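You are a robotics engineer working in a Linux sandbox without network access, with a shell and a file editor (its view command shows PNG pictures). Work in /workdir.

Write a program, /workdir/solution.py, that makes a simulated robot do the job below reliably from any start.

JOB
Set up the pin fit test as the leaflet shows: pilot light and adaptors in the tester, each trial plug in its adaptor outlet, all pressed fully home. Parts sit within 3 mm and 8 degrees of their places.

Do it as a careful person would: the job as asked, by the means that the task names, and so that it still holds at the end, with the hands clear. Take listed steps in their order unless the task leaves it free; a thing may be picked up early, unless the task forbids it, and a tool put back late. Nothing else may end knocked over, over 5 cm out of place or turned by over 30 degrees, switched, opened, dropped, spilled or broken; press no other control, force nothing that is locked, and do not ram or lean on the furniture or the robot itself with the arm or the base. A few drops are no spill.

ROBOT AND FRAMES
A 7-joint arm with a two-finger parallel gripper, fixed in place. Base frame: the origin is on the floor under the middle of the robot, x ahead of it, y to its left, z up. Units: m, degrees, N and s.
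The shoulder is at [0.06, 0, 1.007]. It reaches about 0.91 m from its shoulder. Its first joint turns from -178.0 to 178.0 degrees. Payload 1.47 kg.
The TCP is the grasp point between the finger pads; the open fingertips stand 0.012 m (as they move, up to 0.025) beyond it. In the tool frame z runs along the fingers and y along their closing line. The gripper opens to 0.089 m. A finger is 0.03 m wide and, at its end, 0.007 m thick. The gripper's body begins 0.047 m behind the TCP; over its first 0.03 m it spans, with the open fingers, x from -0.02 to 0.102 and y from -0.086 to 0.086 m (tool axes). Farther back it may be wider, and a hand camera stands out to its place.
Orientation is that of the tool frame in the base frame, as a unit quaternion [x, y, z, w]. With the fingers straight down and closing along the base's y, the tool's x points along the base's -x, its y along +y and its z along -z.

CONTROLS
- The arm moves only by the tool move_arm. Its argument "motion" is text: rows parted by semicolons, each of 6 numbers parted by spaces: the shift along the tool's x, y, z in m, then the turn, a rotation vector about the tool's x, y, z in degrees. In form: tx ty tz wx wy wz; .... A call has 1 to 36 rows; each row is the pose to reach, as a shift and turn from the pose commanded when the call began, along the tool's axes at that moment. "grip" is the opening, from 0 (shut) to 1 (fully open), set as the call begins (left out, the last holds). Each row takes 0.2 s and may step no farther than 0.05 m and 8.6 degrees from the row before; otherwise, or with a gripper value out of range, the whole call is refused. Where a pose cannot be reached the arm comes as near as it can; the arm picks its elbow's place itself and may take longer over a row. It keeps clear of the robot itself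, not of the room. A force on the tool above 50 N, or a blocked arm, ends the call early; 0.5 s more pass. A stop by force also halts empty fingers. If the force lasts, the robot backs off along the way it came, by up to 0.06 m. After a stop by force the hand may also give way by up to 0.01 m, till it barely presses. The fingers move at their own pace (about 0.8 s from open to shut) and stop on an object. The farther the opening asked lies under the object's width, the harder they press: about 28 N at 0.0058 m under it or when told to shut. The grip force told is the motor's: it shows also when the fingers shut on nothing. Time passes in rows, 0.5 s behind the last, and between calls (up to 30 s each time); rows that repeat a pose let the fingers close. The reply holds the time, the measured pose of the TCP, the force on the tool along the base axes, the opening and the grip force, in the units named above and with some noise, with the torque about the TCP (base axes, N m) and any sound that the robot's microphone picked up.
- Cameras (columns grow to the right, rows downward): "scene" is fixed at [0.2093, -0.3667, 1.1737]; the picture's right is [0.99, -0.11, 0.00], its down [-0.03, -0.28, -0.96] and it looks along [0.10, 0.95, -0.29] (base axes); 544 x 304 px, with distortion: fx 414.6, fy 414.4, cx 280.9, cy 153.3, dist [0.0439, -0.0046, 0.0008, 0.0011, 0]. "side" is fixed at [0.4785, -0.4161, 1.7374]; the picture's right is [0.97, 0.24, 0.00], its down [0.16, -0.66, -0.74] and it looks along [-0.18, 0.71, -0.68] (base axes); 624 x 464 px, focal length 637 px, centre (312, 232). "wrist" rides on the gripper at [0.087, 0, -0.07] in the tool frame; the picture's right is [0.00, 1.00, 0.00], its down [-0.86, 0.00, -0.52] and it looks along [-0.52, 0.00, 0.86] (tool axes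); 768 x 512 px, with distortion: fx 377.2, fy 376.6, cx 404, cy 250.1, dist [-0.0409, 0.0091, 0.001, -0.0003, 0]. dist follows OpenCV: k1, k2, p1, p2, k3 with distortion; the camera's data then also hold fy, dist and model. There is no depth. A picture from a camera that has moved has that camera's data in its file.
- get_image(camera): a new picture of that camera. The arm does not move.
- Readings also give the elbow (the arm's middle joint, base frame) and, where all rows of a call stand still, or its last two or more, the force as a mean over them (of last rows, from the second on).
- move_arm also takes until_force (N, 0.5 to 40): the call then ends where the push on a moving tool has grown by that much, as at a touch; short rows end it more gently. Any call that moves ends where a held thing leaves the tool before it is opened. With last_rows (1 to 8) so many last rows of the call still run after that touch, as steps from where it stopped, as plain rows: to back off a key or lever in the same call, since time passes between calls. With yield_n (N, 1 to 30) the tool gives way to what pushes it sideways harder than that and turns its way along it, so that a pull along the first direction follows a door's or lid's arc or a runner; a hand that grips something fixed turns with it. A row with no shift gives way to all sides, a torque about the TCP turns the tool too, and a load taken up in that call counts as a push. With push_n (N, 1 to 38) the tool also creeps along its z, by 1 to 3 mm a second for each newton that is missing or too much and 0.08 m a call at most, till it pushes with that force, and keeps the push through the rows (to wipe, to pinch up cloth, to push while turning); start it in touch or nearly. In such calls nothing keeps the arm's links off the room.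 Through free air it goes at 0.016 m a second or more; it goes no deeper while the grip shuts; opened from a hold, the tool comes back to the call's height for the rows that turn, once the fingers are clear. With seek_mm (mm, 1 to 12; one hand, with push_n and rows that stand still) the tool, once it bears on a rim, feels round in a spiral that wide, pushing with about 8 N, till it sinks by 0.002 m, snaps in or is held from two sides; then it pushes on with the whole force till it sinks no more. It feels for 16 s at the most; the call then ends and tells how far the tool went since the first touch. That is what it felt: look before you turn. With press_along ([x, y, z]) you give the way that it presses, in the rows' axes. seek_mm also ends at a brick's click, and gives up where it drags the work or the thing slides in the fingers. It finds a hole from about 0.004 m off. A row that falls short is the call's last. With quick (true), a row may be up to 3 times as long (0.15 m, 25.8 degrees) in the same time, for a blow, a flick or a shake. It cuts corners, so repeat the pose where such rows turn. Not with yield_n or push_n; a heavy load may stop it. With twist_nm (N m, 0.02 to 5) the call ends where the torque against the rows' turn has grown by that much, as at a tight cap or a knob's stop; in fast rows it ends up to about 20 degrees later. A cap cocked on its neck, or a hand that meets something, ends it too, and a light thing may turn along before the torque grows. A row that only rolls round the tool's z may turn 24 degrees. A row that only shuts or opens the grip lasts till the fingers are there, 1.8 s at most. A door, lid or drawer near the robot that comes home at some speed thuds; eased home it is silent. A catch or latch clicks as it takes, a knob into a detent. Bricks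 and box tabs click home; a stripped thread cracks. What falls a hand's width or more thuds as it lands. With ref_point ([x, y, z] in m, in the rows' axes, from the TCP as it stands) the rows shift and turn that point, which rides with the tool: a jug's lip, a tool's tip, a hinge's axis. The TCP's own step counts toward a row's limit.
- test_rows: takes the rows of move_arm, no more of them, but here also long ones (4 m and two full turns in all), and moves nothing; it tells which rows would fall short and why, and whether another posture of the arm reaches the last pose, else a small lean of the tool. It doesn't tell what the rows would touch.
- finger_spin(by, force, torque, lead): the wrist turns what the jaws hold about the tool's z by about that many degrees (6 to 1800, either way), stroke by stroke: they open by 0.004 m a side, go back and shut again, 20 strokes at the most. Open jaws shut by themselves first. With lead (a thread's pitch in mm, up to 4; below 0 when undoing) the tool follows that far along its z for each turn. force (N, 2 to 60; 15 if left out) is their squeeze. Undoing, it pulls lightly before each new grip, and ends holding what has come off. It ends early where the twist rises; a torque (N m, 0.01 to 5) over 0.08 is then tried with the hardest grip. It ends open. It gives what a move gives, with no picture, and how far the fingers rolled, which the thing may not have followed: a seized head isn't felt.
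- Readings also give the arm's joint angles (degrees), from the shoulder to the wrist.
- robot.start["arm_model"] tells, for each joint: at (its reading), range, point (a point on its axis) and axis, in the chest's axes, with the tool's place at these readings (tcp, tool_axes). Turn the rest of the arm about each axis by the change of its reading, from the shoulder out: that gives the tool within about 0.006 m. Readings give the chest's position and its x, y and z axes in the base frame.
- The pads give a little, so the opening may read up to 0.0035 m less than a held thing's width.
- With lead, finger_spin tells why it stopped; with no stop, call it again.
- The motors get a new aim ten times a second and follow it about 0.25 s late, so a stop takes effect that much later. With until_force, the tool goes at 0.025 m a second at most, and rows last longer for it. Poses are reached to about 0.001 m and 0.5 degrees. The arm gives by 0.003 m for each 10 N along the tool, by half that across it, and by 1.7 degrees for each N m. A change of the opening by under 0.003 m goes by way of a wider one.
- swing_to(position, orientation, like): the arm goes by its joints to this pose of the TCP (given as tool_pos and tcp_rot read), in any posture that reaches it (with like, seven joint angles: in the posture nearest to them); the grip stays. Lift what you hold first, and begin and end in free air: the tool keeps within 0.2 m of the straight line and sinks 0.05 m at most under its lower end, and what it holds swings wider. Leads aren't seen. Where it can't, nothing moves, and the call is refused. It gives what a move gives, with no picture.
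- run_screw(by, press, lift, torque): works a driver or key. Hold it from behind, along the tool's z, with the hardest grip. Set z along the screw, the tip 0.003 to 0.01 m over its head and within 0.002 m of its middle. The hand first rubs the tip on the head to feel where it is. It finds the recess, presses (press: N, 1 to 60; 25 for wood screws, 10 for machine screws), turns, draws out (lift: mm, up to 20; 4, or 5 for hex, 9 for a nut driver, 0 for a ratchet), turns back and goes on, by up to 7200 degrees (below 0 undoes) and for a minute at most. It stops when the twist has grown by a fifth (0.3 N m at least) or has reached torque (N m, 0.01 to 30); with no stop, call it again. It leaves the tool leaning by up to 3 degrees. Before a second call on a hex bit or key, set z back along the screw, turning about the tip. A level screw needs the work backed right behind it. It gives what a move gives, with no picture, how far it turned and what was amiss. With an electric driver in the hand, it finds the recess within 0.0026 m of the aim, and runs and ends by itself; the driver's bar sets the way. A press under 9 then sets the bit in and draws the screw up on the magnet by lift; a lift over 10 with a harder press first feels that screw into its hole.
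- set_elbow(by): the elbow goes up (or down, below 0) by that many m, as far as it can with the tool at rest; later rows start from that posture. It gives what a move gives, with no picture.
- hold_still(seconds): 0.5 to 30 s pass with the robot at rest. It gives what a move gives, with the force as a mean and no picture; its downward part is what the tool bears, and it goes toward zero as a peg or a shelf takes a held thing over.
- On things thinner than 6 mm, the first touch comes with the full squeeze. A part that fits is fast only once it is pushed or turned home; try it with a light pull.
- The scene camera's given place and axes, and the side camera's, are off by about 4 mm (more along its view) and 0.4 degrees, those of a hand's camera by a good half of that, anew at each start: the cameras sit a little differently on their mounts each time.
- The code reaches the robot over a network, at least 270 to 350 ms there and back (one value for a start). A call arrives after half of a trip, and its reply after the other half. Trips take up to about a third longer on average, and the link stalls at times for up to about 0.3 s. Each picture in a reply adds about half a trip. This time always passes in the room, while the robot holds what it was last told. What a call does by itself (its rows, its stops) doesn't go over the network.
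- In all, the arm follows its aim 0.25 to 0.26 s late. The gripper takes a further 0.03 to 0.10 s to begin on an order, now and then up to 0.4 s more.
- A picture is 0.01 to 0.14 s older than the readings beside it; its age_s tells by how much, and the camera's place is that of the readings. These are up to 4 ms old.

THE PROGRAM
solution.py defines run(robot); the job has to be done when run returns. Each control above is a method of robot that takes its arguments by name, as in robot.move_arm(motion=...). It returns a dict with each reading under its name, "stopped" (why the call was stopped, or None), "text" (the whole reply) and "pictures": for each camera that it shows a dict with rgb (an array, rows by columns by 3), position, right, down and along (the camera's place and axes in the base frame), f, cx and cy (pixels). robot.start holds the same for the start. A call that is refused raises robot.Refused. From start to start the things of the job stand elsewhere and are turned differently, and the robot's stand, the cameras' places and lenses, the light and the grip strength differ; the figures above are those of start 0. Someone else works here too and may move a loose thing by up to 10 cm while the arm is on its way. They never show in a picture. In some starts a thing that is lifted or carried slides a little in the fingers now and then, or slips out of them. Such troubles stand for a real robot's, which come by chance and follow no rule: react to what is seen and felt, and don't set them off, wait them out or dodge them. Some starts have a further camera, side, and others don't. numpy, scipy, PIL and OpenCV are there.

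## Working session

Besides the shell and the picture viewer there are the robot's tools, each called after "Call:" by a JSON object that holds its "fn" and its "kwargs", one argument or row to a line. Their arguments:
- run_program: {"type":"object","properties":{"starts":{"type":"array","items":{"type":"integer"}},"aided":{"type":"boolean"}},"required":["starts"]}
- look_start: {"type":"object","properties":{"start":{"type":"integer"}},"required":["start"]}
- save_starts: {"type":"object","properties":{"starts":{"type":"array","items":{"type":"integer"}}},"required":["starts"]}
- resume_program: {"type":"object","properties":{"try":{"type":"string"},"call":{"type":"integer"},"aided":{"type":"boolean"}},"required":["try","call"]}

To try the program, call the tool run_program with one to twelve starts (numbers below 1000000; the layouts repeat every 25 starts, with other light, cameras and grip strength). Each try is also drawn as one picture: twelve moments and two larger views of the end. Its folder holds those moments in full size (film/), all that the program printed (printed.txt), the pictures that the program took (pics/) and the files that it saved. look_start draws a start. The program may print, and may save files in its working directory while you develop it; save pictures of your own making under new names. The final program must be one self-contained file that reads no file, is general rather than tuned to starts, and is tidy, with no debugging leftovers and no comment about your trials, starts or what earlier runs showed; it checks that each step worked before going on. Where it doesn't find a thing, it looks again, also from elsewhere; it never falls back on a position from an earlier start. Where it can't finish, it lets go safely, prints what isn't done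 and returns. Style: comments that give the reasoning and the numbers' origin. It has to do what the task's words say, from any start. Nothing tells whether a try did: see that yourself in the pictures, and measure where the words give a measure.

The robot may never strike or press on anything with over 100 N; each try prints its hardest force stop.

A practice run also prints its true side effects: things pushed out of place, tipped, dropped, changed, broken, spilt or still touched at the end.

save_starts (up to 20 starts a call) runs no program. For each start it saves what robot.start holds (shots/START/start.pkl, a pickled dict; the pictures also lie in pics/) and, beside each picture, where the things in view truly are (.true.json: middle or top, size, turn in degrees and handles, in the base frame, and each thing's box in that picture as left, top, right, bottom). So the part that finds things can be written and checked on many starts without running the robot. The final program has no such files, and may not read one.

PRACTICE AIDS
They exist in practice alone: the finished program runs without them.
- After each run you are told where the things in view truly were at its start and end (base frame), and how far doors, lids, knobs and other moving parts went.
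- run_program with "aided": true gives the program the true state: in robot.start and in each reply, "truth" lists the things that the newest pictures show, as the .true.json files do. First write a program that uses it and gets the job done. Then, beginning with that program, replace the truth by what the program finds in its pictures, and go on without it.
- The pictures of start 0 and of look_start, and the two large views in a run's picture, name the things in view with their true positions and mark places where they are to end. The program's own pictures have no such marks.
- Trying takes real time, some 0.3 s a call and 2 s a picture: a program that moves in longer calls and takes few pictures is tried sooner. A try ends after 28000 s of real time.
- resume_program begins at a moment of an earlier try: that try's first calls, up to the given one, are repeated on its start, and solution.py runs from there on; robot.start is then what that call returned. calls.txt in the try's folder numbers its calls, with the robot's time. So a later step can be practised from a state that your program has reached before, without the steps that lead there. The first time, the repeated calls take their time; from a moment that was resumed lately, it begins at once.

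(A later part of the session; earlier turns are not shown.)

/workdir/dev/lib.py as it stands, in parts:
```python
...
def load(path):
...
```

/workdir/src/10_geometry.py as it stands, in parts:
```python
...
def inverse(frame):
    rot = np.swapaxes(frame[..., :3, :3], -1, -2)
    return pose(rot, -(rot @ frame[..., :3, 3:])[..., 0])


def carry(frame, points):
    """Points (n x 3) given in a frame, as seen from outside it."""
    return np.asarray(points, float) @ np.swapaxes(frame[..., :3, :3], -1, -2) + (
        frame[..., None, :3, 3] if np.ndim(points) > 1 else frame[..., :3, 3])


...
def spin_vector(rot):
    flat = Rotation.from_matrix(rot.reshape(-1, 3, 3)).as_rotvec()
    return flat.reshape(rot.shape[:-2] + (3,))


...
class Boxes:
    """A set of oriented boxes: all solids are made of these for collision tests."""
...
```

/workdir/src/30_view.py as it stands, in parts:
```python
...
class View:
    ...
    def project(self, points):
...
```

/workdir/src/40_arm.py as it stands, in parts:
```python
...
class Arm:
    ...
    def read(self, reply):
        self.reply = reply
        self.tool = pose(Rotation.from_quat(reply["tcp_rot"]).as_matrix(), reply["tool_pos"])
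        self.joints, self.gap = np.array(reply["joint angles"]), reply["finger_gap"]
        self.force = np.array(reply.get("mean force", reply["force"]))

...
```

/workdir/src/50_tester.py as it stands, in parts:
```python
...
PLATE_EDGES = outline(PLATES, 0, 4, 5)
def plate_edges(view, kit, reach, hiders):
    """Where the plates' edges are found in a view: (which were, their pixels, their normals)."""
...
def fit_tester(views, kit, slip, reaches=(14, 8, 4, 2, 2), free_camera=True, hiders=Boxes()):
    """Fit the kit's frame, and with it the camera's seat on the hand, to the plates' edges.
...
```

Call:
{"fn": "run_program", "kwargs": {
  "starts": [0,1,2,4,5,6,7,8,9,10,11,16],
  "aided": true
}}

```text
start 0: the program ran to its end; ended at 163 s after 109 calls; force stops 0; side effects: none; picture: runs/009_start0/film.png
truly, at the start (base frame, m): orange pilot light middle [0.22, 0.508, 0.786], turned -49.0 degrees; white twin adaptor middle [0.123, 0.74, 0.772], turned 104.0 degrees; black twin adaptor middle [0.545, 0.406, 0.772], turned -121.0 degrees; blue trial plug middle [0.223, 0.59, 0.77], turned -172.0 degrees; green trial plug middle [0.407, 0.294, 0.779], turned -16.0 degrees; yellow trial plug middle [0.419, 0.431, 0.77], turned -58.0 degrees; red trial plug middle [0.16, 0.542, 0.779], turned -83.0 degrees; pin fit test work board middle [0.318, 0.545, 0.765], turned -45.0 degrees; pin fit tester middle [0.352, 0.579, 0.78], turned -45.0 degrees
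truly, at the end (base frame, m): orange pilot light middle [0.22, 0.508, 0.786], turned -49.0 degrees; white twin adaptor middle [0.123, 0.74, 0.772], turned 104.0 degrees; black twin adaptor middle [0.545, 0.406, 0.772], turned -121.0 degrees; blue trial plug middle [0.223, 0.59, 0.77], turned -172.0 degrees; green trial plug middle [0.407, 0.294, 0.779], turned -16.0 degrees; yellow trial plug middle [0.419, 0.431, 0.77], turned -58.0 degrees; red trial plug middle [0.16, 0.542, 0.779], turned -83.0 degrees; blue fuse pack middle [0.058, 0.822, 0.759], turned -45.0 degrees; pink plug pack middle [0.008, 0.772, 0.759], turned -45.0 degrees; yellow clip pack middle [0.107, 0.871, 0.759], turned -45.0 degrees; white sample box inner wall middle [0.004, 0.875, 0.751], turned to 0.0 degrees (shut 90.0, open 0.0); pin fit tester middle [0.352, 0.579, 0.78], turned -45.0 degrees; pin fit test work board middle [0.318, 0.545, 0.765], turned -45.0 degrees; white sample box wall top middle [-0.013, 0.892, 0.751], turned to -0.0 degrees (shut 90.0, open 0.0); white sample box front wall middle [-0.031, 0.91, 0.751], turned to -0.0 degrees (shut 90.0, open 0.0); white sample box left front ear middle [-0.095, 0.843, 0.751], turned to -0.0 degrees (shut 90.0, open 0.0)
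truly, parts that move: white sample box inner wall turns from 90 (shut) to 0 (open) degrees: 0 at the start, 0 to 0 on the way, 0 at the end; white sample box left front ear turns from 90 (shut) to 0 (open) degrees: -0 at the start, -0 to -0 on the way, -0 at the end; white sample box wall top turns from 90 (shut) to 0 (open) degrees: -0 at the start, -0 to -0 on the way, -0 at the end; white sample box front wall turns from 90 (shut) to 0 (open) degrees: -0 at the start, -0 to -0 on the way, -0 at the end; white sample box left side turns from 90 (shut) to 0 (open) degrees: -0 at the start, -0 to -0 on the way, -0 at the end; white sample box right front ear turns from 90 (shut) to 0 (open) degrees: -0 at the start, -0 to -0 on the way, -0 at the end
kit [0.3523 0.579  0.7986] 1069 seat [ 0.0831 -0.0018 -0.0703] 80
real 258

start 1: the program ran to its end; ended at 154 s after 107 calls; force stops 0; side effects: none; picture: runs/009_start1/film.png
truly, at the start (base frame, m): orange pilot light middle [0.742, 0.008, 0.764], turned 92.0 degrees; white twin adaptor middle [0.454, 0.226, 0.777], turned 121.0 degrees; black twin adaptor middle [0.7, 0.14, 0.785], turned -89.0 degrees; blue trial plug middle [0.329, 0.427, 0.779], turned 138.0 degrees; green trial plug middle [0.493, 0.122, 0.764], turned -55.0 degrees; yellow trial plug middle [0.556, 0.149, 0.77], turned 148.0 degrees; red trial plug middle [0.466, 0.462, 0.77], turned 131.0 degrees; pink plug pack middle [0.256, 0.454, 0.759], turned -45.0 degrees; white sample box left front ear middle [0.153, 0.525, 0.751], turned to -0.0 degrees (shut 90.0, open 0.0); blue fuse pack middle [0.305, 0.504, 0.759], turned -45.0 degrees; white sample box inner wall middle [0.252, 0.557, 0.751], turned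 to 0.0 degrees (shut 90.0, open 0.0); white sample box wall top middle [0.234, 0.574, 0.751], turned to -0.0 degrees (shut 90.0, open 0.0); white sample box left side middle [0.092, 0.585, 0.751], turned to -0.0 degrees (shut 90.0, open 0.0); white sample box front wall middle [0.217, 0.592, 0.751], turned to -0.0 degrees (shut 90.0, open 0.0); yellow clip pack middle [0.355, 0.553, 0.759], turned -45.0 degrees; white sample box middle [0.158, 0.651, 0.751], turned 45.0 degrees
truly, at the end (base frame, m): orange pilot light middle [0.742, 0.008, 0.764], turned 92.0 degrees; white twin adaptor middle [0.454, 0.226, 0.777], turned 121.0 degrees; black twin adaptor middle [0.7, 0.14, 0.785], turned -89.0 degrees; blue trial plug middle [0.329, 0.427, 0.779], turned 138.0 degrees; green trial plug middle [0.493, 0.122, 0.764], turned -55.0 degrees; yellow trial plug middle [0.556, 0.149, 0.77], turned 148.0 degrees; red trial plug middle [0.466, 0.462, 0.77], turned 131.0 degrees; pink plug pack middle [0.256, 0.454, 0.759], turned -45.0 degrees; blue fuse pack middle [0.305, 0.504, 0.759], turned -45.0 degrees; yellow clip pack middle [0.355, 0.553, 0.759], turned -45.0 degrees; white sample box inner wall middle [0.252, 0.557, 0.751], turned to 0.0 degrees (shut 90.0, open 0.0); white sample box wall top middle [0.234, 0.574, 0.751], turned to -0.0 degrees (shut 90.0, open 0.0); white sample box left front ear middle [0.153, 0.525, 0.751], turned to -0.0 degrees (shut 90.0, open 0.0); white sample box front wall middle [0.217, 0.592, 0.751], turned to -0.0 degrees (shut 90.0, open 0.0); white sample box right front ear middle [0.284, 0.656, 0.751], turned to -0.0 degrees (shut 90.0, open 0.0); pin fit test work board middle [0.566, 0.226, 0.765], turned -45.0 degrees
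truly, parts that move: white sample box left front ear turns from 90 (shut) to 0 (open) degrees: -0 at the start, -0 to -0 on the way, -0 at the end; white sample box inner wall turns from 90 (shut) to 0 (open) degrees: 0 at the start, 0 to 0 on the way, 0 at the end; white sample box wall top turns from 90 (shut) to 0 (open) degrees: -0 at the start, -0 to -0 on the way, -0 at the end; white sample box left side turns from 90 (shut) to 0 (open) degrees: -0 at the start, -0 to -0 on the way, -0 at the end; white sample box front wall turns from 90 (shut) to 0 (open) degrees: -0 at the start, -0 to -0 on the way, -0 at the end; white sample box right front ear turns from 90 (shut) to 0 (open) degrees: -0 at the start, -0 to -0 on the way, -0 at the end
kit [0.6    0.2612 0.7984] 965 seat [ 0.0877 -0.0011 -0.0711] 84
real 231

start 2: the program ran to its end; ended at 165 s after 107 calls; force stops 0; side effects: none; picture: runs/009_start2/film.png
truly, at the start (base frame, m): orange pilot light middle [0.319, 0.686, 0.786], turned -80.0 degrees; white twin adaptor middle [0.358, 0.589, 0.785], turned 19.0 degrees; black twin adaptor middle [0.567, 0.361, 0.78], turned 41.0 degrees; blue trial plug middle [0.409, 0.632, 0.77], turned -30.0 degrees; green trial plug middle [0.567, 0.201, 0.779], turned 22.0 degrees; yellow trial plug middle [0.617, 0.275, 0.77], turned -27.0 degrees; red trial plug middle [0.238, 0.688, 0.779], turned 154.0 degrees; pin fit test work board middle [0.459, 0.474, 0.765], turned -45.0 degrees; pin fit tester middle [0.493, 0.508, 0.78], turned -45.0 degrees; pin fit test leaflet middle [0.632, 0.587, 0.883], turned -45.0 degrees
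truly, at the end (base frame, m): orange pilot light middle [0.319, 0.686, 0.786], turned -80.0 degrees; white twin adaptor middle [0.358, 0.589, 0.785], turned 19.0 degrees; black twin adaptor middle [0.567, 0.361, 0.78], turned 41.0 degrees; blue trial plug middle [0.409, 0.632, 0.77], turned -30.0 degrees; green trial plug middle [0.567, 0.201, 0.779], turned 22.0 degrees; yellow trial plug middle [0.617, 0.275, 0.77], turned -27.0 degrees; red trial plug middle [0.238, 0.688, 0.779], turned 154.0 degrees; blue fuse pack middle [0.199, 0.751, 0.759], turned -45.0 degrees; pink plug pack middle [0.15, 0.702, 0.759], turned -45.0 degrees; yellow clip pack middle [0.249, 0.801, 0.759], turned -45.0 degrees; white sample box inner wall middle [0.146, 0.804, 0.751], turned to 0.0 degrees (shut 90.0, open 0.0); white sample box wall top middle [0.128, 0.822, 0.751], turned to -0.0 degrees (shut 90.0, open 0.0); white sample box front wall middle [0.111, 0.839, 0.751], turned to -0.0 degrees (shut 90.0, open 0.0); white sample box left front ear middle [0.046, 0.772, 0.751], turned to -0.0 degrees (shut 90.0, open 0.0); white sample box right front ear middle [0.178, 0.904, 0.751], turned to -0.0 degrees (shut 90.0, open 0.0); pin fit tester middle [0.493, 0.508, 0.78], turned -45.0 degrees
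truly, parts that move: white sample box inner wall turns from 90 (shut) to 0 (open) degrees: 0 at the start, 0 to 0 on the way, 0 at the end; white sample box wall top turns from 90 (shut) to 0 (open) degrees: -0 at the start, -0 to -0 on the way, -0 at the end; white sample box left front ear turns from 90 (shut) to 0 (open) degrees: -0 at the start, -0 to -0 on the way, -0 at the end; white sample box front wall turns from 90 (shut) to 0 (open) degrees: -0 at the start, -0 to -0 on the way, -0 at the end; white sample box right front ear turns from 90 (shut) to 0 (open) degrees: -0 at the start, -0 to -0 on the way, -0 at the end; white sample box left side turns from 90 (shut) to 0 (open) degrees: -0 at the start, -0 to -0 on the way, -0 at the end
kit [0.4966 0.5097 0.7984] 974 seat [ 0.0833 -0.0005 -0.0706] 85
real 263

start 4: the program ran to its end; ended at 156 s after 111 calls; force stops 0; side effects: none; picture: runs/009_start4/film.png
truly, at the start (base frame, m): orange pilot light middle [0.252, 0.513, 0.774], turned -97.0 degrees; white twin adaptor middle [0.397, 0.48, 0.778], turned 53.0 degrees; black twin adaptor middle [0.61, 0.188, 0.77], turned -16.0 degrees; blue trial plug middle [0.307, 0.586, 0.791], turned -67.0 degrees; green trial plug middle [0.722, 0.251, 0.779], turned -39.0 degrees; yellow trial plug middle [0.592, 0.322, 0.776], turned 101.0 degrees; red trial plug middle [0.382, 0.406, 0.77], turned 130.0 degrees
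truly, at the end (base frame, m): orange pilot light middle [0.252, 0.513, 0.774], turned -97.0 degrees; white twin adaptor middle [0.397, 0.48, 0.778], turned 53.0 degrees; black twin adaptor middle [0.61, 0.188, 0.77], turned -16.0 degrees; blue trial plug middle [0.307, 0.586, 0.791], turned -67.0 degrees; green trial plug middle [0.722, 0.251, 0.779], turned -39.0 degrees; yellow trial plug middle [0.592, 0.322, 0.776], turned 101.0 degrees; red trial plug middle [0.382, 0.406, 0.77], turned 130.0 degrees; pink plug pack middle [0.185, 0.666, 0.759], turned -45.0 degrees; blue fuse pack middle [0.234, 0.716, 0.759], turned -45.0 degrees; yellow clip pack middle [0.284, 0.765, 0.759], turned -45.0 degrees; white sample box inner wall middle [0.181, 0.769, 0.751], turned to 0.0 degrees (shut 90.0, open 0.0); white sample box wall top middle [0.164, 0.786, 0.751], turned to -0.0 degrees (shut 90.0, open 0.0); white sample box left front ear middle [0.082, 0.737, 0.751], turned to -0.0 degrees (shut 90.0, open 0.0); white sample box front wall middle [0.146, 0.804, 0.751], turned to -0.0 degrees (shut 90.0, open 0.0); pin fit test work board middle [0.495, 0.439, 0.765], turned -45.0 degrees; pin fit tester middle [0.529, 0.473, 0.78], turned -45.0 degrees
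truly, parts that move: white sample box inner wall turns from 90 (shut) to 0 (open) degrees: 0 at the start, 0 to 0 on the way, 0 at the end; white sample box wall top turns from 90 (shut) to 0 (open) degrees: -0 at the start, -0 to -0 on the way, -0 at the end; white sample box left front ear turns from 90 (shut) to 0 (open) degrees: -0 at the start, -0 to -0 on the way, -0 at the end; white sample box front wall turns from 90 (shut) to 0 (open) degrees: -0 at the start, -0 to -0 on the way, -0 at the end; white sample box right front ear turns from 90 (shut) to 0 (open) degrees: -0 at the start, -0 to -0 on the way, -0 at the end; white sample box left side turns from 90 (shut) to 0 (open) degrees: -0 at the start, -0 to -0 on the way, -0 at the end
kit [0.5303 0.4757 0.799 ] 981 seat [ 0.0852  0.0005 -0.0726] 83
real 240

start 5: the program ran to its end; ended at 158 s after 108 calls; force stops 0; side effects: none; picture: runs/009_start5/film.png
truly, at the start (base frame, m): orange pilot light middle [0.594, 0.287, 0.774], turned -13.0 degrees; white twin adaptor middle [0.136, 0.651, 0.766], turned 17.0 degrees; black twin adaptor middle [0.416, 0.381, 0.77], turned -63.0 degrees; blue trial plug middle [0.25, 0.552, 0.77], turned 75.0 degrees; green trial plug middle [0.628, 0.316, 0.779], turned -57.0 degrees; yellow trial plug middle [0.516, 0.412, 0.77], turned -45.0 degrees; red trial plug middle [0.196, 0.725, 0.779], turned 6.0 degrees; pin fit test work board middle [0.424, 0.509, 0.765], turned -45.0 degrees; pin fit tester middle [0.458, 0.543, 0.78], turned -45.0 degrees
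truly, at the end (base frame, m): orange pilot light middle [0.594, 0.287, 0.774], turned -13.0 degrees; white twin adaptor middle [0.136, 0.651, 0.766], turned 17.0 degrees; black twin adaptor middle [0.416, 0.381, 0.77], turned -63.0 degrees; blue trial plug middle [0.25, 0.552, 0.77], turned 75.0 degrees; green trial plug middle [0.628, 0.316, 0.779], turned -57.0 degrees; yellow trial plug middle [0.516, 0.412, 0.77], turned -45.0 degrees; red trial plug middle [0.196, 0.725, 0.779], turned 6.0 degrees; blue fuse pack middle [0.164, 0.786, 0.759], turned -45.0 degrees; pink plug pack middle [0.114, 0.737, 0.759], turned -45.0 degrees; yellow clip pack middle [0.213, 0.836, 0.759], turned -45.0 degrees; white sample box inner wall middle [0.11, 0.84, 0.751], turned to 0.0 degrees (shut 90.0, open 0.0); white sample box wall top middle [0.093, 0.857, 0.751], turned to -0.0 degrees (shut 90.0, open 0.0); white sample box front wall middle [0.075, 0.875, 0.751], turned to -0.0 degrees (shut 90.0, open 0.0); white sample box left front ear middle [0.011, 0.808, 0.751], turned to -0.0 degrees (shut 90.0, open 0.0); white sample box right front ear middle [0.142, 0.939, 0.751], turned to -0.0 degrees (shut 90.0, open 0.0); pin fit tester middle [0.458, 0.543, 0.78], turned -45.0 degrees
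truly, parts that move: white sample box inner wall turns from 90 (shut) to 0 (open) degrees: 0 at the start, 0 to 0 on the way, 0 at the end; white sample box left front ear turns from 90 (shut) to 0 (open) degrees: -0 at the start, -0 to -0 on the way, -0 at the end; white sample box wall top turns from 90 (shut) to 0 (open) degrees: -0 at the start, -0 to -0 on the way, -0 at the end; white sample box front wall turns from 90 (shut) to 0 (open) degrees: -0 at the start, -0 to -0 on the way, -0 at the end; white sample box left side turns from 90 (shut) to 0 (open) degrees: -0 at the start, -0 to -0 on the way, -0 at the end; white sample box right front ear turns from 90 (shut) to 0 (open) degrees: -0 at the start, -0 to -0 on the way, -0 at the end
kit [0.4584 0.5443 0.7986] 1034 seat [ 0.086   0.0004 -0.0684] 76
real 269

start 6: the program ran to its end; ended at 157 s after 109 calls; force stops 0; side effects: none; picture: runs/009_start6/film.png
truly, at the start (base frame, m): orange pilot light middle [0.305, 0.728, 0.786], turned -51.0 degrees; white twin adaptor middle [0.19, 0.714, 0.766], turned 14.0 degrees; black twin adaptor middle [0.522, 0.252, 0.772], turned 149.0 degrees; blue trial plug middle [0.406, 0.482, 0.77], turned -154.0 degrees; green trial plug middle [0.32, 0.486, 0.77], turned 114.0 degrees; yellow trial plug middle [0.382, 0.384, 0.779], turned -179.0 degrees; red trial plug middle [0.425, 0.343, 0.764], turned -120.0 degrees
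truly, at the end (base frame, m): orange pilot light middle [0.305, 0.728, 0.786], turned -51.0 degrees; white twin adaptor middle [0.19, 0.714, 0.766], turned 14.0 degrees; black twin adaptor middle [0.522, 0.252, 0.772], turned 149.0 degrees; blue trial plug middle [0.406, 0.482, 0.77], turned -154.0 degrees; green trial plug middle [0.32, 0.486, 0.77], turned 114.0 degrees; yellow trial plug middle [0.382, 0.384, 0.779], turned -179.0 degrees; red trial plug middle [0.425, 0.343, 0.764], turned -120.0 degrees; pink plug pack middle [0.114, 0.737, 0.759], turned -45.0 degrees; blue fuse pack middle [0.164, 0.786, 0.759], turned -45.0 degrees; yellow clip pack middle [0.213, 0.836, 0.759], turned -45.0 degrees; white sample box inner wall middle [0.11, 0.84, 0.751], turned to 0.0 degrees (shut 90.0, open 0.0); white sample box left front ear middle [0.011, 0.808, 0.751], turned to -0.0 degrees (shut 90.0, open 0.0); white sample box front wall middle [0.075, 0.875, 0.751], turned to -0.0 degrees (shut 90.0, open 0.0); white sample box left side middle [-0.049, 0.868, 0.751], turned to -0.0 degrees (shut 90.0, open 0.0); pin fit test work board middle [0.424, 0.509, 0.765], turned -45.0 degrees; pin fit tester middle [0.458, 0.543, 0.78], turned -45.0 degrees
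truly, parts that move: white sample box inner wall turns from 90 (shut) to 0 (open) degrees: 0 at the start, 0 to 0 on the way, 0 at the end; white sample box left front ear turns from 90 (shut) to 0 (open) degrees: -0 at the start, -0 to -0 on the way, -0 at the end; white sample box front wall turns from 90 (shut) to 0 (open) degrees: -0 at the start, -0 to -0 on the way, -0 at the end; white sample box left side turns from 90 (shut) to 0 (open) degrees: -0 at the start, -0 to -0 on the way, -0 at the end; white sample box wall top turns from 90 (shut) to 0 (open) degrees: -0 at the start, -0 to -0 on the way, -0 at the end; white sample box right front ear turns from 90 (shut) to 0 (open) degrees: -0 at the start, -0 to -0 on the way, -0 at the end
kit [0.4591 0.5434 0.7982] 1075 seat [ 0.0862  0.0009 -0.0715] 86
real 241

start 7: the program ran to its end; ended at 163 s after 113 calls; force stops 0; side effects: none; picture: runs/009_start7/film.png
truly, at the start (base frame, m): orange pilot light middle [0.442, 0.503, 0.786], turned 178.0 degrees; white twin adaptor middle [0.114, 0.542, 0.78], turned 88.0 degrees; black twin adaptor middle [0.338, 0.453, 0.779], turned -2.0 degrees; blue trial plug middle [0.259, 0.455, 0.77], turned 5.0 degrees; green trial plug middle [0.24, 0.525, 0.77], turned 37.0 degrees; yellow trial plug middle [0.49, 0.597, 0.77], turned -10.0 degrees; red trial plug middle [0.145, 0.683, 0.779], turned -14.0 degrees; pink plug pack middle [-0.04, 0.502, 0.759], turned 0.0 degrees; pin fit test work board middle [0.34, 0.56, 0.765], turned 0.0 degrees; pin fit tester middle [0.34, 0.608, 0.78], turned 0.0 degrees; blue fuse pack middle [-0.04, 0.572, 0.759], turned 0.0 degrees
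truly, at the end (base frame, m): orange pilot light middle [0.442, 0.503, 0.786], turned 178.0 degrees; white twin adaptor middle [0.114, 0.542, 0.78], turned 88.0 degrees; black twin adaptor middle [0.338, 0.453, 0.779], turned -2.0 degrees; blue trial plug middle [0.259, 0.455, 0.77], turned 5.0 degrees; green trial plug middle [0.24, 0.525, 0.77], turned 37.0 degrees; yellow trial plug middle [0.49, 0.597, 0.77], turned -10.0 degrees; red trial plug middle [0.145, 0.683, 0.779], turned -14.0 degrees; pink plug pack middle [-0.04, 0.502, 0.759], turned 0.0 degrees; blue fuse pack middle [-0.04, 0.572, 0.759], turned 0.0 degrees; yellow clip pack middle [-0.04, 0.642, 0.759], turned 0.0 degrees; white sample box inner wall middle [-0.116, 0.572, 0.751], turned to 0.0 degrees (shut 90.0, open 0.0); white sample box wall top middle [-0.14, 0.572, 0.751], turned to -0.0 degrees (shut 90.0, open 0.0); white sample box left front ear middle [-0.163, 0.479, 0.751], turned to -0.0 degrees (shut 90.0, open 0.0); pin fit test work board middle [0.34, 0.56, 0.765], turned 0.0 degrees; white sample box front wall middle [-0.165, 0.572, 0.751], turned to -0.0 degrees (shut 90.0, open 0.0); pin fit tester middle [0.34, 0.608, 0.78], turned 0.0 degrees
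truly, parts that move: white sample box inner wall turns from 90 (shut) to 0 (open) degrees: 0 at the start, 0 to 0 on the way, 0 at the end; white sample box wall top turns from 90 (shut) to 0 (open) degrees: -0 at the start, -0 to -0 on the way, -0 at the end; white sample box left front ear turns from 90 (shut) to 0 (open) degrees: -0 at the start, -0 to -0 on the way, -0 at the end; white sample box front wall turns from 90 (shut) to 0 (open) degrees: -0 at the start, -0 to -0 on the way, -0 at the end; white sample box right front ear turns from 90 (shut) to 0 (open) degrees: -0 at the start, -0 to -0 on the way, -0 at the end; white sample box left side turns from 90 (shut) to 0 (open) degrees: -0 at the start, -0 to -0 on the way, -0 at the end; red wire root turns from -90 (shut) to 90 (open) degrees: -0 at the start, -0 to -0 on the way, -0 at the end
kit [0.3419 0.6105 0.7985] 879 seat [ 0.0846 -0.0002 -0.0686] 85
real 243

start 8: the program ran to its end; ended at 147 s after 106 calls; force stops 0; side effects: none; picture: runs/009_start8/film.png
truly, at the start (base frame, m): orange pilot light middle [0.462, 0.289, 0.786], turned -141.0 degrees; white twin adaptor middle [0.344, 0.611, 0.778], turned 163.0 degrees; black twin adaptor middle [0.582, 0.132, 0.766], turned -55.0 degrees; blue trial plug middle [0.302, 0.472, 0.77], turned 68.0 degrees; green trial plug middle [0.329, 0.371, 0.77], turned 100.0 degrees; yellow trial plug middle [0.626, 0.224, 0.77], turned -29.0 degrees; red trial plug middle [0.437, 0.19, 0.779], turned -13.0 degrees
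truly, at the end (base frame, m): orange pilot light middle [0.462, 0.289, 0.786], turned -141.0 degrees; white twin adaptor middle [0.344, 0.611, 0.778], turned 163.0 degrees; black twin adaptor middle [0.582, 0.132, 0.766], turned -55.0 degrees; blue trial plug middle [0.302, 0.472, 0.77], turned 68.0 degrees; green trial plug middle [0.329, 0.371, 0.77], turned 100.0 degrees; yellow trial plug middle [0.626, 0.224, 0.77], turned -29.0 degrees; red trial plug middle [0.437, 0.19, 0.779], turned -13.0 degrees; yellow clip pack middle [0.213, 0.694, 0.759], turned -45.0 degrees; blue fuse pack middle [0.164, 0.645, 0.759], turned -45.0 degrees; pink plug pack middle [0.114, 0.595, 0.759], turned -45.0 degrees; white sample box inner wall middle [0.11, 0.698, 0.751], turned to 0.0 degrees (shut 90.0, open 0.0); white sample box wall top middle [0.093, 0.716, 0.751], turned to -0.0 degrees (shut 90.0, open 0.0); white sample box right front ear middle [0.143, 0.798, 0.751], turned to -0.0 degrees (shut 90.0, open 0.0); pin fit tester middle [0.458, 0.402, 0.78], turned -45.0 degrees; white sample box front wall middle [0.075, 0.733, 0.751], turned to -0.0 degrees (shut 90.0, open 0.0); pin fit test work board middle [0.424, 0.368, 0.765], turned -45.0 degrees
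truly, parts that move: white sample box inner wall turns from 90 (shut) to 0 (open) degrees: 0 at the start, 0 to 0 on the way, 0 at the end; white sample box wall top turns from 90 (shut) to 0 (open) degrees: -0 at the start, -0 to -0 on the way, -0 at the end; white sample box left front ear turns from 90 (shut) to 0 (open) degrees: -0 at the start, -0 to -0 on the way, -0 at the end; white sample box front wall turns from 90 (shut) to 0 (open) degrees: -0 at the start, -0 to -0 on the way, -0 at the end; white sample box right front ear turns from 90 (shut) to 0 (open) degrees: -0 at the start, -0 to -0 on the way, -0 at the end; white sample box left side turns from 90 (shut) to 0 (open) degrees: -0 at the start, -0 to -0 on the way, -0 at the end; red wire root turns from -90 (shut) to 90 (open) degrees: -0 at the start, -0 to -0 on the way, -0 at the end
kit [0.4602 0.4042 0.7986] 967 seat [ 0.0838  0.0042 -0.0693] 83
real 247

start 9: the program ran to its end; ended at 155 s after 108 calls; force stops 0; side effects: none; picture: runs/009_start9/film.png
truly, at the start (base frame, m): orange pilot light middle [0.144, 0.553, 0.774], turned 100.0 degrees; white twin adaptor middle [0.15, 0.71, 0.768], turned 160.0 degrees; black twin adaptor middle [0.539, 0.376, 0.785], turned 91.0 degrees; blue trial plug middle [0.292, 0.409, 0.766], turned -79.0 degrees; green trial plug middle [0.356, 0.4, 0.77], turned 111.0 degrees; yellow trial plug middle [0.542, 0.287, 0.779], turned 39.0 degrees; red trial plug middle [0.273, 0.497, 0.77], turned -66.0 degrees; pin fit test work board middle [0.353, 0.509, 0.765], turned -45.0 degrees; pin fit tester middle [0.387, 0.543, 0.78], turned -45.0 degrees
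truly, at the end (base frame, m): orange pilot light middle [0.144, 0.553, 0.774], turned 100.0 degrees; white twin adaptor middle [0.15, 0.71, 0.768], turned 160.0 degrees; black twin adaptor middle [0.539, 0.376, 0.785], turned 91.0 degrees; blue trial plug middle [0.292, 0.409, 0.766], turned -79.0 degrees; green trial plug middle [0.356, 0.4, 0.77], turned 111.0 degrees; yellow trial plug middle [0.542, 0.287, 0.779], turned 39.0 degrees; red trial plug middle [0.273, 0.497, 0.77], turned -66.0 degrees; pink plug pack middle [0.044, 0.737, 0.759], turned -45.0 degrees; blue fuse pack middle [0.093, 0.786, 0.759], turned -45.0 degrees; yellow clip pack middle [0.143, 0.836, 0.759], turned -45.0 degrees; white sample box inner wall middle [0.04, 0.84, 0.751], turned to 0.0 degrees (shut 90.0, open 0.0); white sample box wall top middle [0.022, 0.857, 0.751], turned to -0.0 degrees (shut 90.0, open 0.0); white sample box front wall middle [0.005, 0.875, 0.751], turned to -0.0 degrees (shut 90.0, open 0.0); white sample box left front ear middle [-0.06, 0.807, 0.751], turned to -0.0 degrees (shut 90.0, open 0.0); white sample box right front ear middle [0.072, 0.939, 0.751], turned to -0.0 degrees (shut 90.0, open 0.0); pin fit test work board middle [0.353, 0.509, 0.765], turned -45.0 degrees
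truly, parts that move: white sample box inner wall turns from 90 (shut) to 0 (open) degrees: 0 at the start, 0 to 0 on the way, 0 at the end; white sample box left front ear turns from 90 (shut) to 0 (open) degrees: -0 at the start, -0 to -0 on the way, -0 at the end; white sample box wall top turns from 90 (shut) to 0 (open) degrees: -0 at the start, -0 to -0 on the way, -0 at the end; white sample box front wall turns from 90 (shut) to 0 (open) degrees: -0 at the start, -0 to -0 on the way, -0 at the end; white sample box left side turns from 90 (shut) to 0 (open) degrees: -0 at the start, -0 to -0 on the way, -0 at the end; white sample box right front ear turns from 90 (shut) to 0 (open) degrees: -0 at the start, -0 to -0 on the way, -0 at the end
kit [0.3894 0.5431 0.7988] 1056 seat [ 0.0863 -0.0006 -0.0717] 75
real 267

start 10: the program ran to its end; ended at 160 s after 113 calls; force stops 0; side effects: none; picture: runs/009_start10/film.png
truly, at the start (base frame, m): orange pilot light middle [0.334, 0.352, 0.774], turned 17.0 degrees; white twin adaptor middle [0.14, 0.669, 0.768], turned -74.0 degrees; black twin adaptor middle [0.552, 0.342, 0.786], turned -51.0 degrees; blue trial plug middle [0.213, 0.692, 0.779], turned -37.0 degrees; green trial plug middle [0.604, 0.293, 0.779], turned 128.0 degrees; yellow trial plug middle [0.518, 0.404, 0.776], turned 168.0 degrees; red trial plug middle [0.218, 0.632, 0.77], turned -90.0 degrees; pin fit tester middle [0.423, 0.508, 0.78], turned -45.0 degrees; pin fit test work board middle [0.389, 0.474, 0.765], turned -45.0 degrees
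truly, at the end (base frame, m): orange pilot light middle [0.334, 0.352, 0.774], turned 17.0 degrees; white twin adaptor middle [0.14, 0.669, 0.768], turned -74.0 degrees; black twin adaptor middle [0.552, 0.342, 0.786], turned -51.0 degrees; blue trial plug middle [0.213, 0.692, 0.779], turned -37.0 degrees; green trial plug middle [0.604, 0.293, 0.779], turned 128.0 degrees; yellow trial plug middle [0.518, 0.404, 0.776], turned 168.0 degrees; red trial plug middle [0.218, 0.632, 0.77], turned -90.0 degrees; pink plug pack middle [0.079, 0.701, 0.759], turned -45.0 degrees; blue fuse pack middle [0.128, 0.751, 0.759], turned -45.0 degrees; yellow clip pack middle [0.178, 0.801, 0.759], turned -45.0 degrees; white sample box inner wall middle [0.075, 0.804, 0.751], turned to 0.0 degrees (shut 90.0, open 0.0); white sample box wall top middle [0.058, 0.822, 0.751], turned to -0.0 degrees (shut 90.0, open 0.0); white sample box left front ear middle [-0.024, 0.772, 0.751], turned to -0.0 degrees (shut 90.0, open 0.0); white sample box front wall middle [0.04, 0.839, 0.751], turned to -0.0 degrees (shut 90.0, open 0.0); white sample box right front ear middle [0.107, 0.904, 0.751], turned to -0.0 degrees (shut 90.0, open 0.0); white sample box left side middle [-0.085, 0.832, 0.751], turned to -0.0 degrees (shut 90.0, open 0.0)
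truly, parts that move: white sample box inner wall turns from 90 (shut) to 0 (open) degrees: 0 at the start, 0 to 0 on the way, 0 at the end; white sample box wall top turns from 90 (shut) to 0 (open) degrees: -0 at the start, -0 to -0 on the way, -0 at the end; white sample box left front ear turns from 90 (shut) to 0 (open) degrees: -0 at the start, -0 to -0 on the way, -0 at the end; white sample box front wall turns from 90 (shut) to 0 (open) degrees: -0 at the start, -0 to -0 on the way, -0 at the end; white sample box right front ear turns from 90 (shut) to 0 (open) degrees: -0 at the start, -0 to -0 on the way, -0 at the end; white sample box left side turns from 90 (shut) to 0 (open) degrees: -0 at the start, -0 to -0 on the way, -0 at the end
kit [0.4251 0.5084 0.7984] 979 seat [ 0.0845 -0.0006 -0.0733] 72
real 273

start 11: the program ran to its end; ended at 148 s after 111 calls; force stops 0; side effects: none; picture: runs/009_start11/film.png
truly, at the start (base frame, m): orange pilot light middle [0.322, 0.41, 0.786], turned 50.0 degrees; white twin adaptor middle [0.143, 0.74, 0.768], turned 160.0 degrees; black twin adaptor middle [0.5, 0.464, 0.777], turned -44.0 degrees; blue trial plug middle [0.215, 0.636, 0.77], turned 35.0 degrees; green trial plug middle [0.427, 0.301, 0.77], turned 40.0 degrees; yellow trial plug middle [0.364, 0.341, 0.766], turned 107.0 degrees; red trial plug middle [0.334, 0.495, 0.787], turned 45.0 degrees
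truly, at the end (base frame, m): orange pilot light middle [0.322, 0.41, 0.786], turned 50.0 degrees; white twin adaptor middle [0.143, 0.74, 0.768], turned 160.0 degrees; black twin adaptor middle [0.5, 0.464, 0.777], turned -44.0 degrees; blue trial plug middle [0.215, 0.636, 0.77], turned 35.0 degrees; green trial plug middle [0.427, 0.301, 0.77], turned 40.0 degrees; yellow trial plug middle [0.364, 0.341, 0.766], turned 107.0 degrees; red trial plug middle [0.334, 0.495, 0.787], turned 45.0 degrees; blue fuse pack middle [0.093, 0.786, 0.759], turned -45.0 degrees; pink plug pack middle [0.044, 0.737, 0.759], turned -45.0 degrees; yellow clip pack middle [0.143, 0.836, 0.759], turned -45.0 degrees; white sample box inner wall middle [0.04, 0.84, 0.751], turned to 0.0 degrees (shut 90.0, open 0.0); white sample box wall top middle [0.022, 0.857, 0.751], turned to -0.0 degrees (shut 90.0, open 0.0); white sample box front wall middle [0.005, 0.875, 0.751], turned to -0.0 degrees (shut 90.0, open 0.0); white sample box left front ear middle [-0.06, 0.807, 0.751], turned to -0.0 degrees (shut 90.0, open 0.0); white sample box right front ear middle [0.072, 0.939, 0.751], turned to -0.0 degrees (shut 90.0, open 0.0); pin fit tester middle [0.387, 0.543, 0.78], turned -45.0 degrees
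truly, parts that move: white sample box inner wall turns from 90 (shut) to 0 (open) degrees: 0 at the start, 0 to 0 on the way, 0 at the end; white sample box left front ear turns from 90 (shut) to 0 (open) degrees: -0 at the start, -0 to -0 on the way, -0 at the end; white sample box wall top turns from 90 (shut) to 0 (open) degrees: -0 at the start, -0 to -0 on the way, -0 at the end; white sample box front wall turns from 90 (shut) to 0 (open) degrees: -0 at the start, -0 to -0 on the way, -0 at the end; white sample box left side turns from 90 (shut) to 0 (open) degrees: -0 at the start, -0 to -0 on the way, -0 at the end; white sample box right front ear turns from 90 (shut) to 0 (open) degrees: -0 at the start, -0 to -0 on the way, -0 at the end
kit [0.3896 0.5437 0.7982] 1042 seat [ 0.0844  0.     -0.0714] 73
real 256

start 16: the program ran to its end; ended at 157 s after 107 calls; force stops 0; side effects: none; picture: runs/009_start16/film.png
truly, at the start (base frame, m): orange pilot light middle [0.285, 0.644, 0.786], turned -99.0 degrees; white twin adaptor middle [0.337, 0.429, 0.78], turned -35.0 degrees; black twin adaptor middle [0.657, 0.258, 0.771], turned 148.0 degrees; blue trial plug middle [0.373, 0.333, 0.779], turned 119.0 degrees; green trial plug middle [0.281, 0.422, 0.779], turned 37.0 degrees; yellow trial plug middle [0.511, 0.322, 0.77], turned -113.0 degrees; red trial plug middle [0.155, 0.542, 0.779], turned 137.0 degrees; pin fit test work board middle [0.424, 0.439, 0.765], turned -45.0 degrees; pin fit tester middle [0.458, 0.473, 0.78], turned -45.0 degrees
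truly, at the end (base frame, m): orange pilot light middle [0.285, 0.644, 0.786], turned -99.0 degrees; white twin adaptor middle [0.337, 0.429, 0.78], turned -35.0 degrees; black twin adaptor middle [0.657, 0.258, 0.771], turned 148.0 degrees; blue trial plug middle [0.373, 0.333, 0.779], turned 119.0 degrees; green trial plug middle [0.281, 0.422, 0.779], turned 37.0 degrees; yellow trial plug middle [0.511, 0.322, 0.77], turned -113.0 degrees; red trial plug middle [0.155, 0.542, 0.779], turned 137.0 degrees; pink plug pack middle [0.114, 0.666, 0.759], turned -45.0 degrees; blue fuse pack middle [0.164, 0.716, 0.759], turned -45.0 degrees; white sample box left front ear middle [0.011, 0.737, 0.751], turned to -0.0 degrees (shut 90.0, open 0.0); white sample box inner wall middle [0.11, 0.769, 0.751], turned to 0.0 degrees (shut 90.0, open 0.0); yellow clip pack middle [0.213, 0.765, 0.759], turned -45.0 degrees; white sample box wall top middle [0.093, 0.786, 0.751], turned to -0.0 degrees (shut 90.0, open 0.0); white sample box front wall middle [0.075, 0.804, 0.751], turned to -0.0 degrees (shut 90.0, open 0.0); white sample box left side middle [-0.049, 0.797, 0.751], turned to -0.0 degrees (shut 90.0, open 0.0); pin fit test work board middle [0.424, 0.439, 0.765], turned -45.0 degrees
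truly, parts that move: white sample box inner wall turns from 90 (shut) to 0 (open) degrees: 0 at the start, 0 to 0 on the way, 0 at the end; white sample box wall top turns from 90 (shut) to 0 (open) degrees: -0 at the start, -0 to -0 on the way, -0 at the end; white sample box left front ear turns from 90 (shut) to 0 (open) degrees: -0 at the start, -0 to -0 on the way, -0 at the end; white sample box front wall turns from 90 (shut) to 0 (open) degrees: -0 at the start, -0 to -0 on the way, -0 at the end; white sample box right front ear turns from 90 (shut) to 0 (open) degrees: -0 at the start, -0 to -0 on the way, -0 at the end; white sample box left side turns from 90 (shut) to 0 (open) degrees: -0 at the start, -0 to -0 on the way, -0 at the end
kit [0.46   0.4724 0.7982] 993 seat [ 0.0878 -0.0012 -0.0697] 87
real 253
```

```bash
cd /workdir; cat > dev/t1.py <<'E'
exec(open('/workdir/dev/lib.py').read())
for s in [0,2,4,8]:
    D=load(f'runs/009_start{s}/log.pkl')
    kit=D['kit']; print(s,'given seat',D['seat'][:3,3],'slip',D['slip'][:3,3]*1e3,np.degrees(spin_vector(D['slip'][:3,:3])), 'kit tilt',np.degrees(spin_vector(kit[:3,:3])))
    for l in D['log']:
        v=l['view']
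        good,found,normal=plate_edges(v,kit,3,Boxes())
        if good.sum()<100: continue
        miss=np.sum((v.project(carry(kit,PLATE_EDGES[0]))-found)*normal,1)[good]
        k2,_,n=fit_tester([v],kit,D['slip'],reaches=(3,2),free_camera=False)
        d=inverse(kit)@k2
        print('  ',l['tag'][:12],good.sum(),'rms %.2f med %.2f mean %.2f'%(miss.std(),np.median(np.abs(miss)),miss.mean()),(d[:3,3]*1e3).round(2), np.degrees(spin_vector(d[:3,:3])).round(2), l['q'].round(0))
E
python dev/t1.py
```

```text
0 given seat [ 0.088  -0.001  -0.0699] slip [-0.8191  4.4397  2.2063] [-0.0606 -0.0316  0.0112] kit tilt [  0.0003   0.0001 -45.0039]
   survey 152 rms 0.11 med 0.12 mean -0.11 [-0.07 -0.06  0.13] [ 0.   -0.    0.02] [  67.    8.   -1.  110.   -2.   48. -143.]
   survey 140 rms 0.17 med 0.15 mean -0.15 [-0.01 -0.12  0.1 ] [ 0.  0. -0.] [ 71.  36.   2.  73. -16.  75. -43.]
   survey 152 rms 0.11 med 0.09 mean -0.06 [-0.45 -0.22  0.22] [0.   0.   0.11] [100.  36.   3.  75. -34.  63.  -3.]
   survey 135 rms 0.10 med 0.16 mean -0.16 [ 0.12 -0.06  0.22] [ 0. -0. -0.] [56. 23.  2. 96. 15. 56. 80.]
   survey 116 rms 0.20 med 0.18 mean -0.17 [0.45 0.23 0.42] [-0.   -0.   -0.02] [ 51.  21.   0.  90. -14.  75.  55.]
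   survey 127 rms 0.09 med 0.09 mean -0.07 [ 0.7  -0.23  0.44] [ 0.   -0.   -0.06] [ 34.   2.  -3. 118.  16.  53. 112.]
   black twin a 135 rms 0.22 med 0.16 mean -0.04 [0.74 0.18 0.01] [ 0.    0.   -0.05] [28. 58.  1. 45. 24. 94. 56.]
   green trial  111 rms 0.32 med 0.33 mean -0.12 [ 0.51 -0.21 -0.15] [ 0.   -0.    0.08] [ 29.  -4.  -2. 142.  46.  38. 111.]
   yellow trial 127 rms 0.58 med 0.53 mean -0.15 [ 0.59  0.16 -0.03] [ 0. -0.  0.] [38. 46.  2. 64. 17. 93.  6.]
   yellow trial 136 rms 0.13 med 0.12 mean -0.09 [ 0.86 -0.51  0.44] [ 0.   -0.   -0.06] [ 47.   8.  -2. 130.  48.  28.  65.]
   orange pilot 102 rms 0.65 med 0.59 mean -0.13 [ 0.07 -0.32 -0.28] [ 0. -0.  0.] [ 50.   5.   5. 134.  70.  42.  60.]
   orange pilot 146 rms 0.28 med 0.21 mean -0.08 [-0.26 -0.17 -0.06] [ 0.    0.   -0.08] [ 92.  40.   2.  81. -37.  89. -45.]
   blue trial p 152 rms 0.19 med 0.13 mean -0.13 [-0.49 -0.26  0.15] [ 0.    0.   -0.02] [ 86.  44.   3.  69. -28.  83. -24.]
   blue trial p 118 rms 0.17 med 0.18 mean -0.19 [-0.02 -0.19 -0.04] [ 0.  0. -0.] [  52.   16.   24.  124.  -49.   18. -152.]
   red trial pl 152 rms 0.21 med 0.16 mean -0.08 [ 0.06 -0.27 -0.13] [ 0.    0.   -0.05] [  88.   12.    3.  122.  -45.   39. -116.]
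   red trial pl 126 rms 0.38 med 0.34 mean -0.09 [-0.34 -0.04 -0.14] [0.   0.   0.01] [ 87.  51.   2.  55. -17. 100. -30.]
2 given seat [ 0.0841  0.0006 -0.0706] slip [-1.0529  0.6784  0.3673] [ 0.0399  0.1982 -0.2308] kit tilt [  0.0003  -0.0003 -44.9733]
   survey 152 rms 0.27 med 0.22 mean -0.24 [ 0.25 -0.43  0.46] [ 0.   -0.    0.03] [  44.   11.    4.  106.    3.   49. -163.]
   survey 148 rms 0.17 med 0.23 mean -0.22 [-0.18  0.09  0.2 ] [ 0.    0.   -0.02] [ 58.  36.  -0.  74. -16.  70. -57.]
   survey 150 rms 0.18 med 0.32 mean -0.28 [ 0.12 -0.06  0.47] [ 0.   -0.   -0.02] [42. 32. -1. 80. 16. 65. 65.]
   survey 113 rms 0.10 med 0.19 mean -0.18 [ 1.19 -0.43  0.7 ] [ 0.   -0.   -0.15] [ 18.  23.  -1.  88.  16.  65. 100.]
   green trial  103 rms 0.32 med 0.23 mean -0.21 [ 1.32 -1.19  0.3 ] [ 0.   -0.    0.12] [  9.  18.  -2. 112.  39.  53. 102.]
   yellow trial 122 rms 0.22 med 0.23 mean -0.16 [ 1.38 -0.36  0.2 ] [ 0.   -0.   -0.05] [13. 40. -1. 78. 30. 74. 31.]
   black twin a 143 rms 0.14 med 0.16 mean -0.16 [ 0.73 -0.2   0.22] [ 0.   -0.   -0.05] [22. 35.  1. 86. 32. 68. 38.]
   black twin a 115 rms 0.17 med 0.19 mean -0.18 [ 0.1  -0.26  0.03] [ 0.   -0.   -0.08] [ 33.  16.  -2. 120.  41.  22. 147.]
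   blue trial p 118 rms 0.30 med 0.20 mean -0.18 [-0.96 -0.13  0.2 ] [0.   0.   0.05] [ 70.  46.   3.  72. -36.  58. -90.]
   white twin a 127 rms 0.31 med 0.29 mean -0.27 [-0.34  0.09  0.01] [0.  0.  0.1] [  66.   24.    4.  107.  -40.   32. -140.]
   red trial pl 136 rms 0.20 med 0.16 mean -0.09 [-2.02 -0.43  0.64] [-0.    0.    0.02] [ 87.  49.   1.  63. -33.  70. -50.]
4 given seat [ 0.0855  0.0013 -0.0704] slip [-0.7721  1.3839 -1.7335] [-0.2074  0.0129  0.0036] kit tilt [  0.0001  -0.0002 -44.9743]
   survey 152 rms 0.10 med 0.13 mean -0.13 [ 0.01 -0.12  0.2 ] [ 0.    0.   -0.05] [  20.   12.   25.  105.   -1.   49. -166.]
   survey 152 rms 0.25 med 0.13 mean -0.09 [ 0.19 -0.01 -0.1 ] [0.   0.   0.01] [ 52.  51.   2.  48. -15.  88. -95.]
   survey 145 rms 0.24 med 0.17 mean -0.15 [ 0.26 -0.12  0.24] [0.   0.   0.04] [37. 34.  1. 78. 15. 67. 62.]
   survey 100 rms 0.64 med 0.64 mean -0.11 [ 1.87 -0.83  2.05] [ 0.    0.   -0.13] [15. 29. -2. 80. 17. 68. 97.]
   green trial  100 rms 0.82 med 0.77 mean -0.02 [ 3.16 -1.69  1.8 ] [ 0.    0.   -0.23] [  9.  51.  -1.  61.  33.  67. 116.]
   yellow trial 139 rms 0.44 med 0.32 mean -0.12 [ 1.24 -0.85  0.63] [-0.    0.   -0.01] [17. 37.  0. 82. 31. 71. 35.]
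   yellow trial 121 rms 0.52 med 0.34 mean -0.17 [ 0.75 -1.11  0.83] [ 0.    0.   -0.11] [ 27.  18.  -1. 118.  43.  25. 140.]
   red trial pl 106 rms 0.28 med 0.20 mean -0.14 [ 0.37 -0.87  0.35] [ 0.    0.   -0.21] [ 41.   1.   5. 139.  51.  26.  62.]
   red trial pl 143 rms 0.38 med 0.22 mean -0.08 [ 0.37 -0.16 -0.2 ] [ 0.    0.   -0.15] [ 57.   6.   6. 131. -48.  38. -81.]
   white twin a 152 rms 0.50 med 0.45 mean -0.10 [-0.04 -0.22 -0.33] [ 0.    0.   -0.11] [ 63.  15.   2. 117. -43.  43. -54.]
   orange pilot 135 rms 0.86 med 0.37 mean -0.14 [ 1.93  0.62 -0.69] [ 0.    0.   -0.12] [ 93.  21.  -1. 114. -54.  60. -54.]
8 given seat [ 0.0844  0.0008 -0.0708] slip [ 3.4057 -0.268   1.6093] [0.0708 0.1235 0.158 ] kit tilt [  0.0004  -0.0003 -44.9301]
   survey 152 rms 0.21 med 0.25 mean -0.30 [ 0.04 -0.48  0.37] [ 0.    0.   -0.06] [  92.  -12.  -47.  128.   -7.   46. -161.]
   survey 152 rms 0.24 med 0.27 mean -0.28 [-0.    0.01  0.24] [ 0.    0.   -0.02] [ 52.  24.   2.  92. -15.  72. -90.]
   survey 115 rms 0.52 med 0.37 mean -0.23 [-0.79  0.18 -0.33] [0.   0.   0.08] [ 83.  15.   3.  99. -17.  66. -87.]
   survey 152 rms 0.23 med 0.39 mean -0.43 [0.56 0.02 0.9 ] [ 0.   -0.   -0.02] [36. 24.  0. 91. 14. 72. 91.]
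   yellow trial 134 rms 0.17 med 0.20 mean -0.22 [ 2.73 -0.43  0.65] [ 0.   -0.   -0.05] [ 9. 42. -0. 73. 28. 78. 59.]
   red trial pl 120 rms 0.19 med 0.18 mean -0.22 [ 1.34 -0.89  0.45] [ 0.   -0.   -0.18] [ 11.  -9.  -1. 145.  42.  46.  39.]
   orange pilot 113 rms 0.48 med 0.49 mean -0.27 [ 0.15  0.36 -0.36] [ 0.    0.   -0.28] [ 48.  -6.   2. 148. -83.  33. -59.]
   green trial  151 rms 0.45 med 0.37 mean -0.15 [ 0.25  0.15 -0.45] [ 0.    0.   -0.22] [ 57.  -3.  10. 142. -47.  38. -77.]
   blue trial p 126 rms 0.46 med 0.44 mean -0.18 [ 0.19  0.14 -0.44] [ 0.    0.   -0.16] [ 72.  12.   4. 122. -43.  46. -74.]
```

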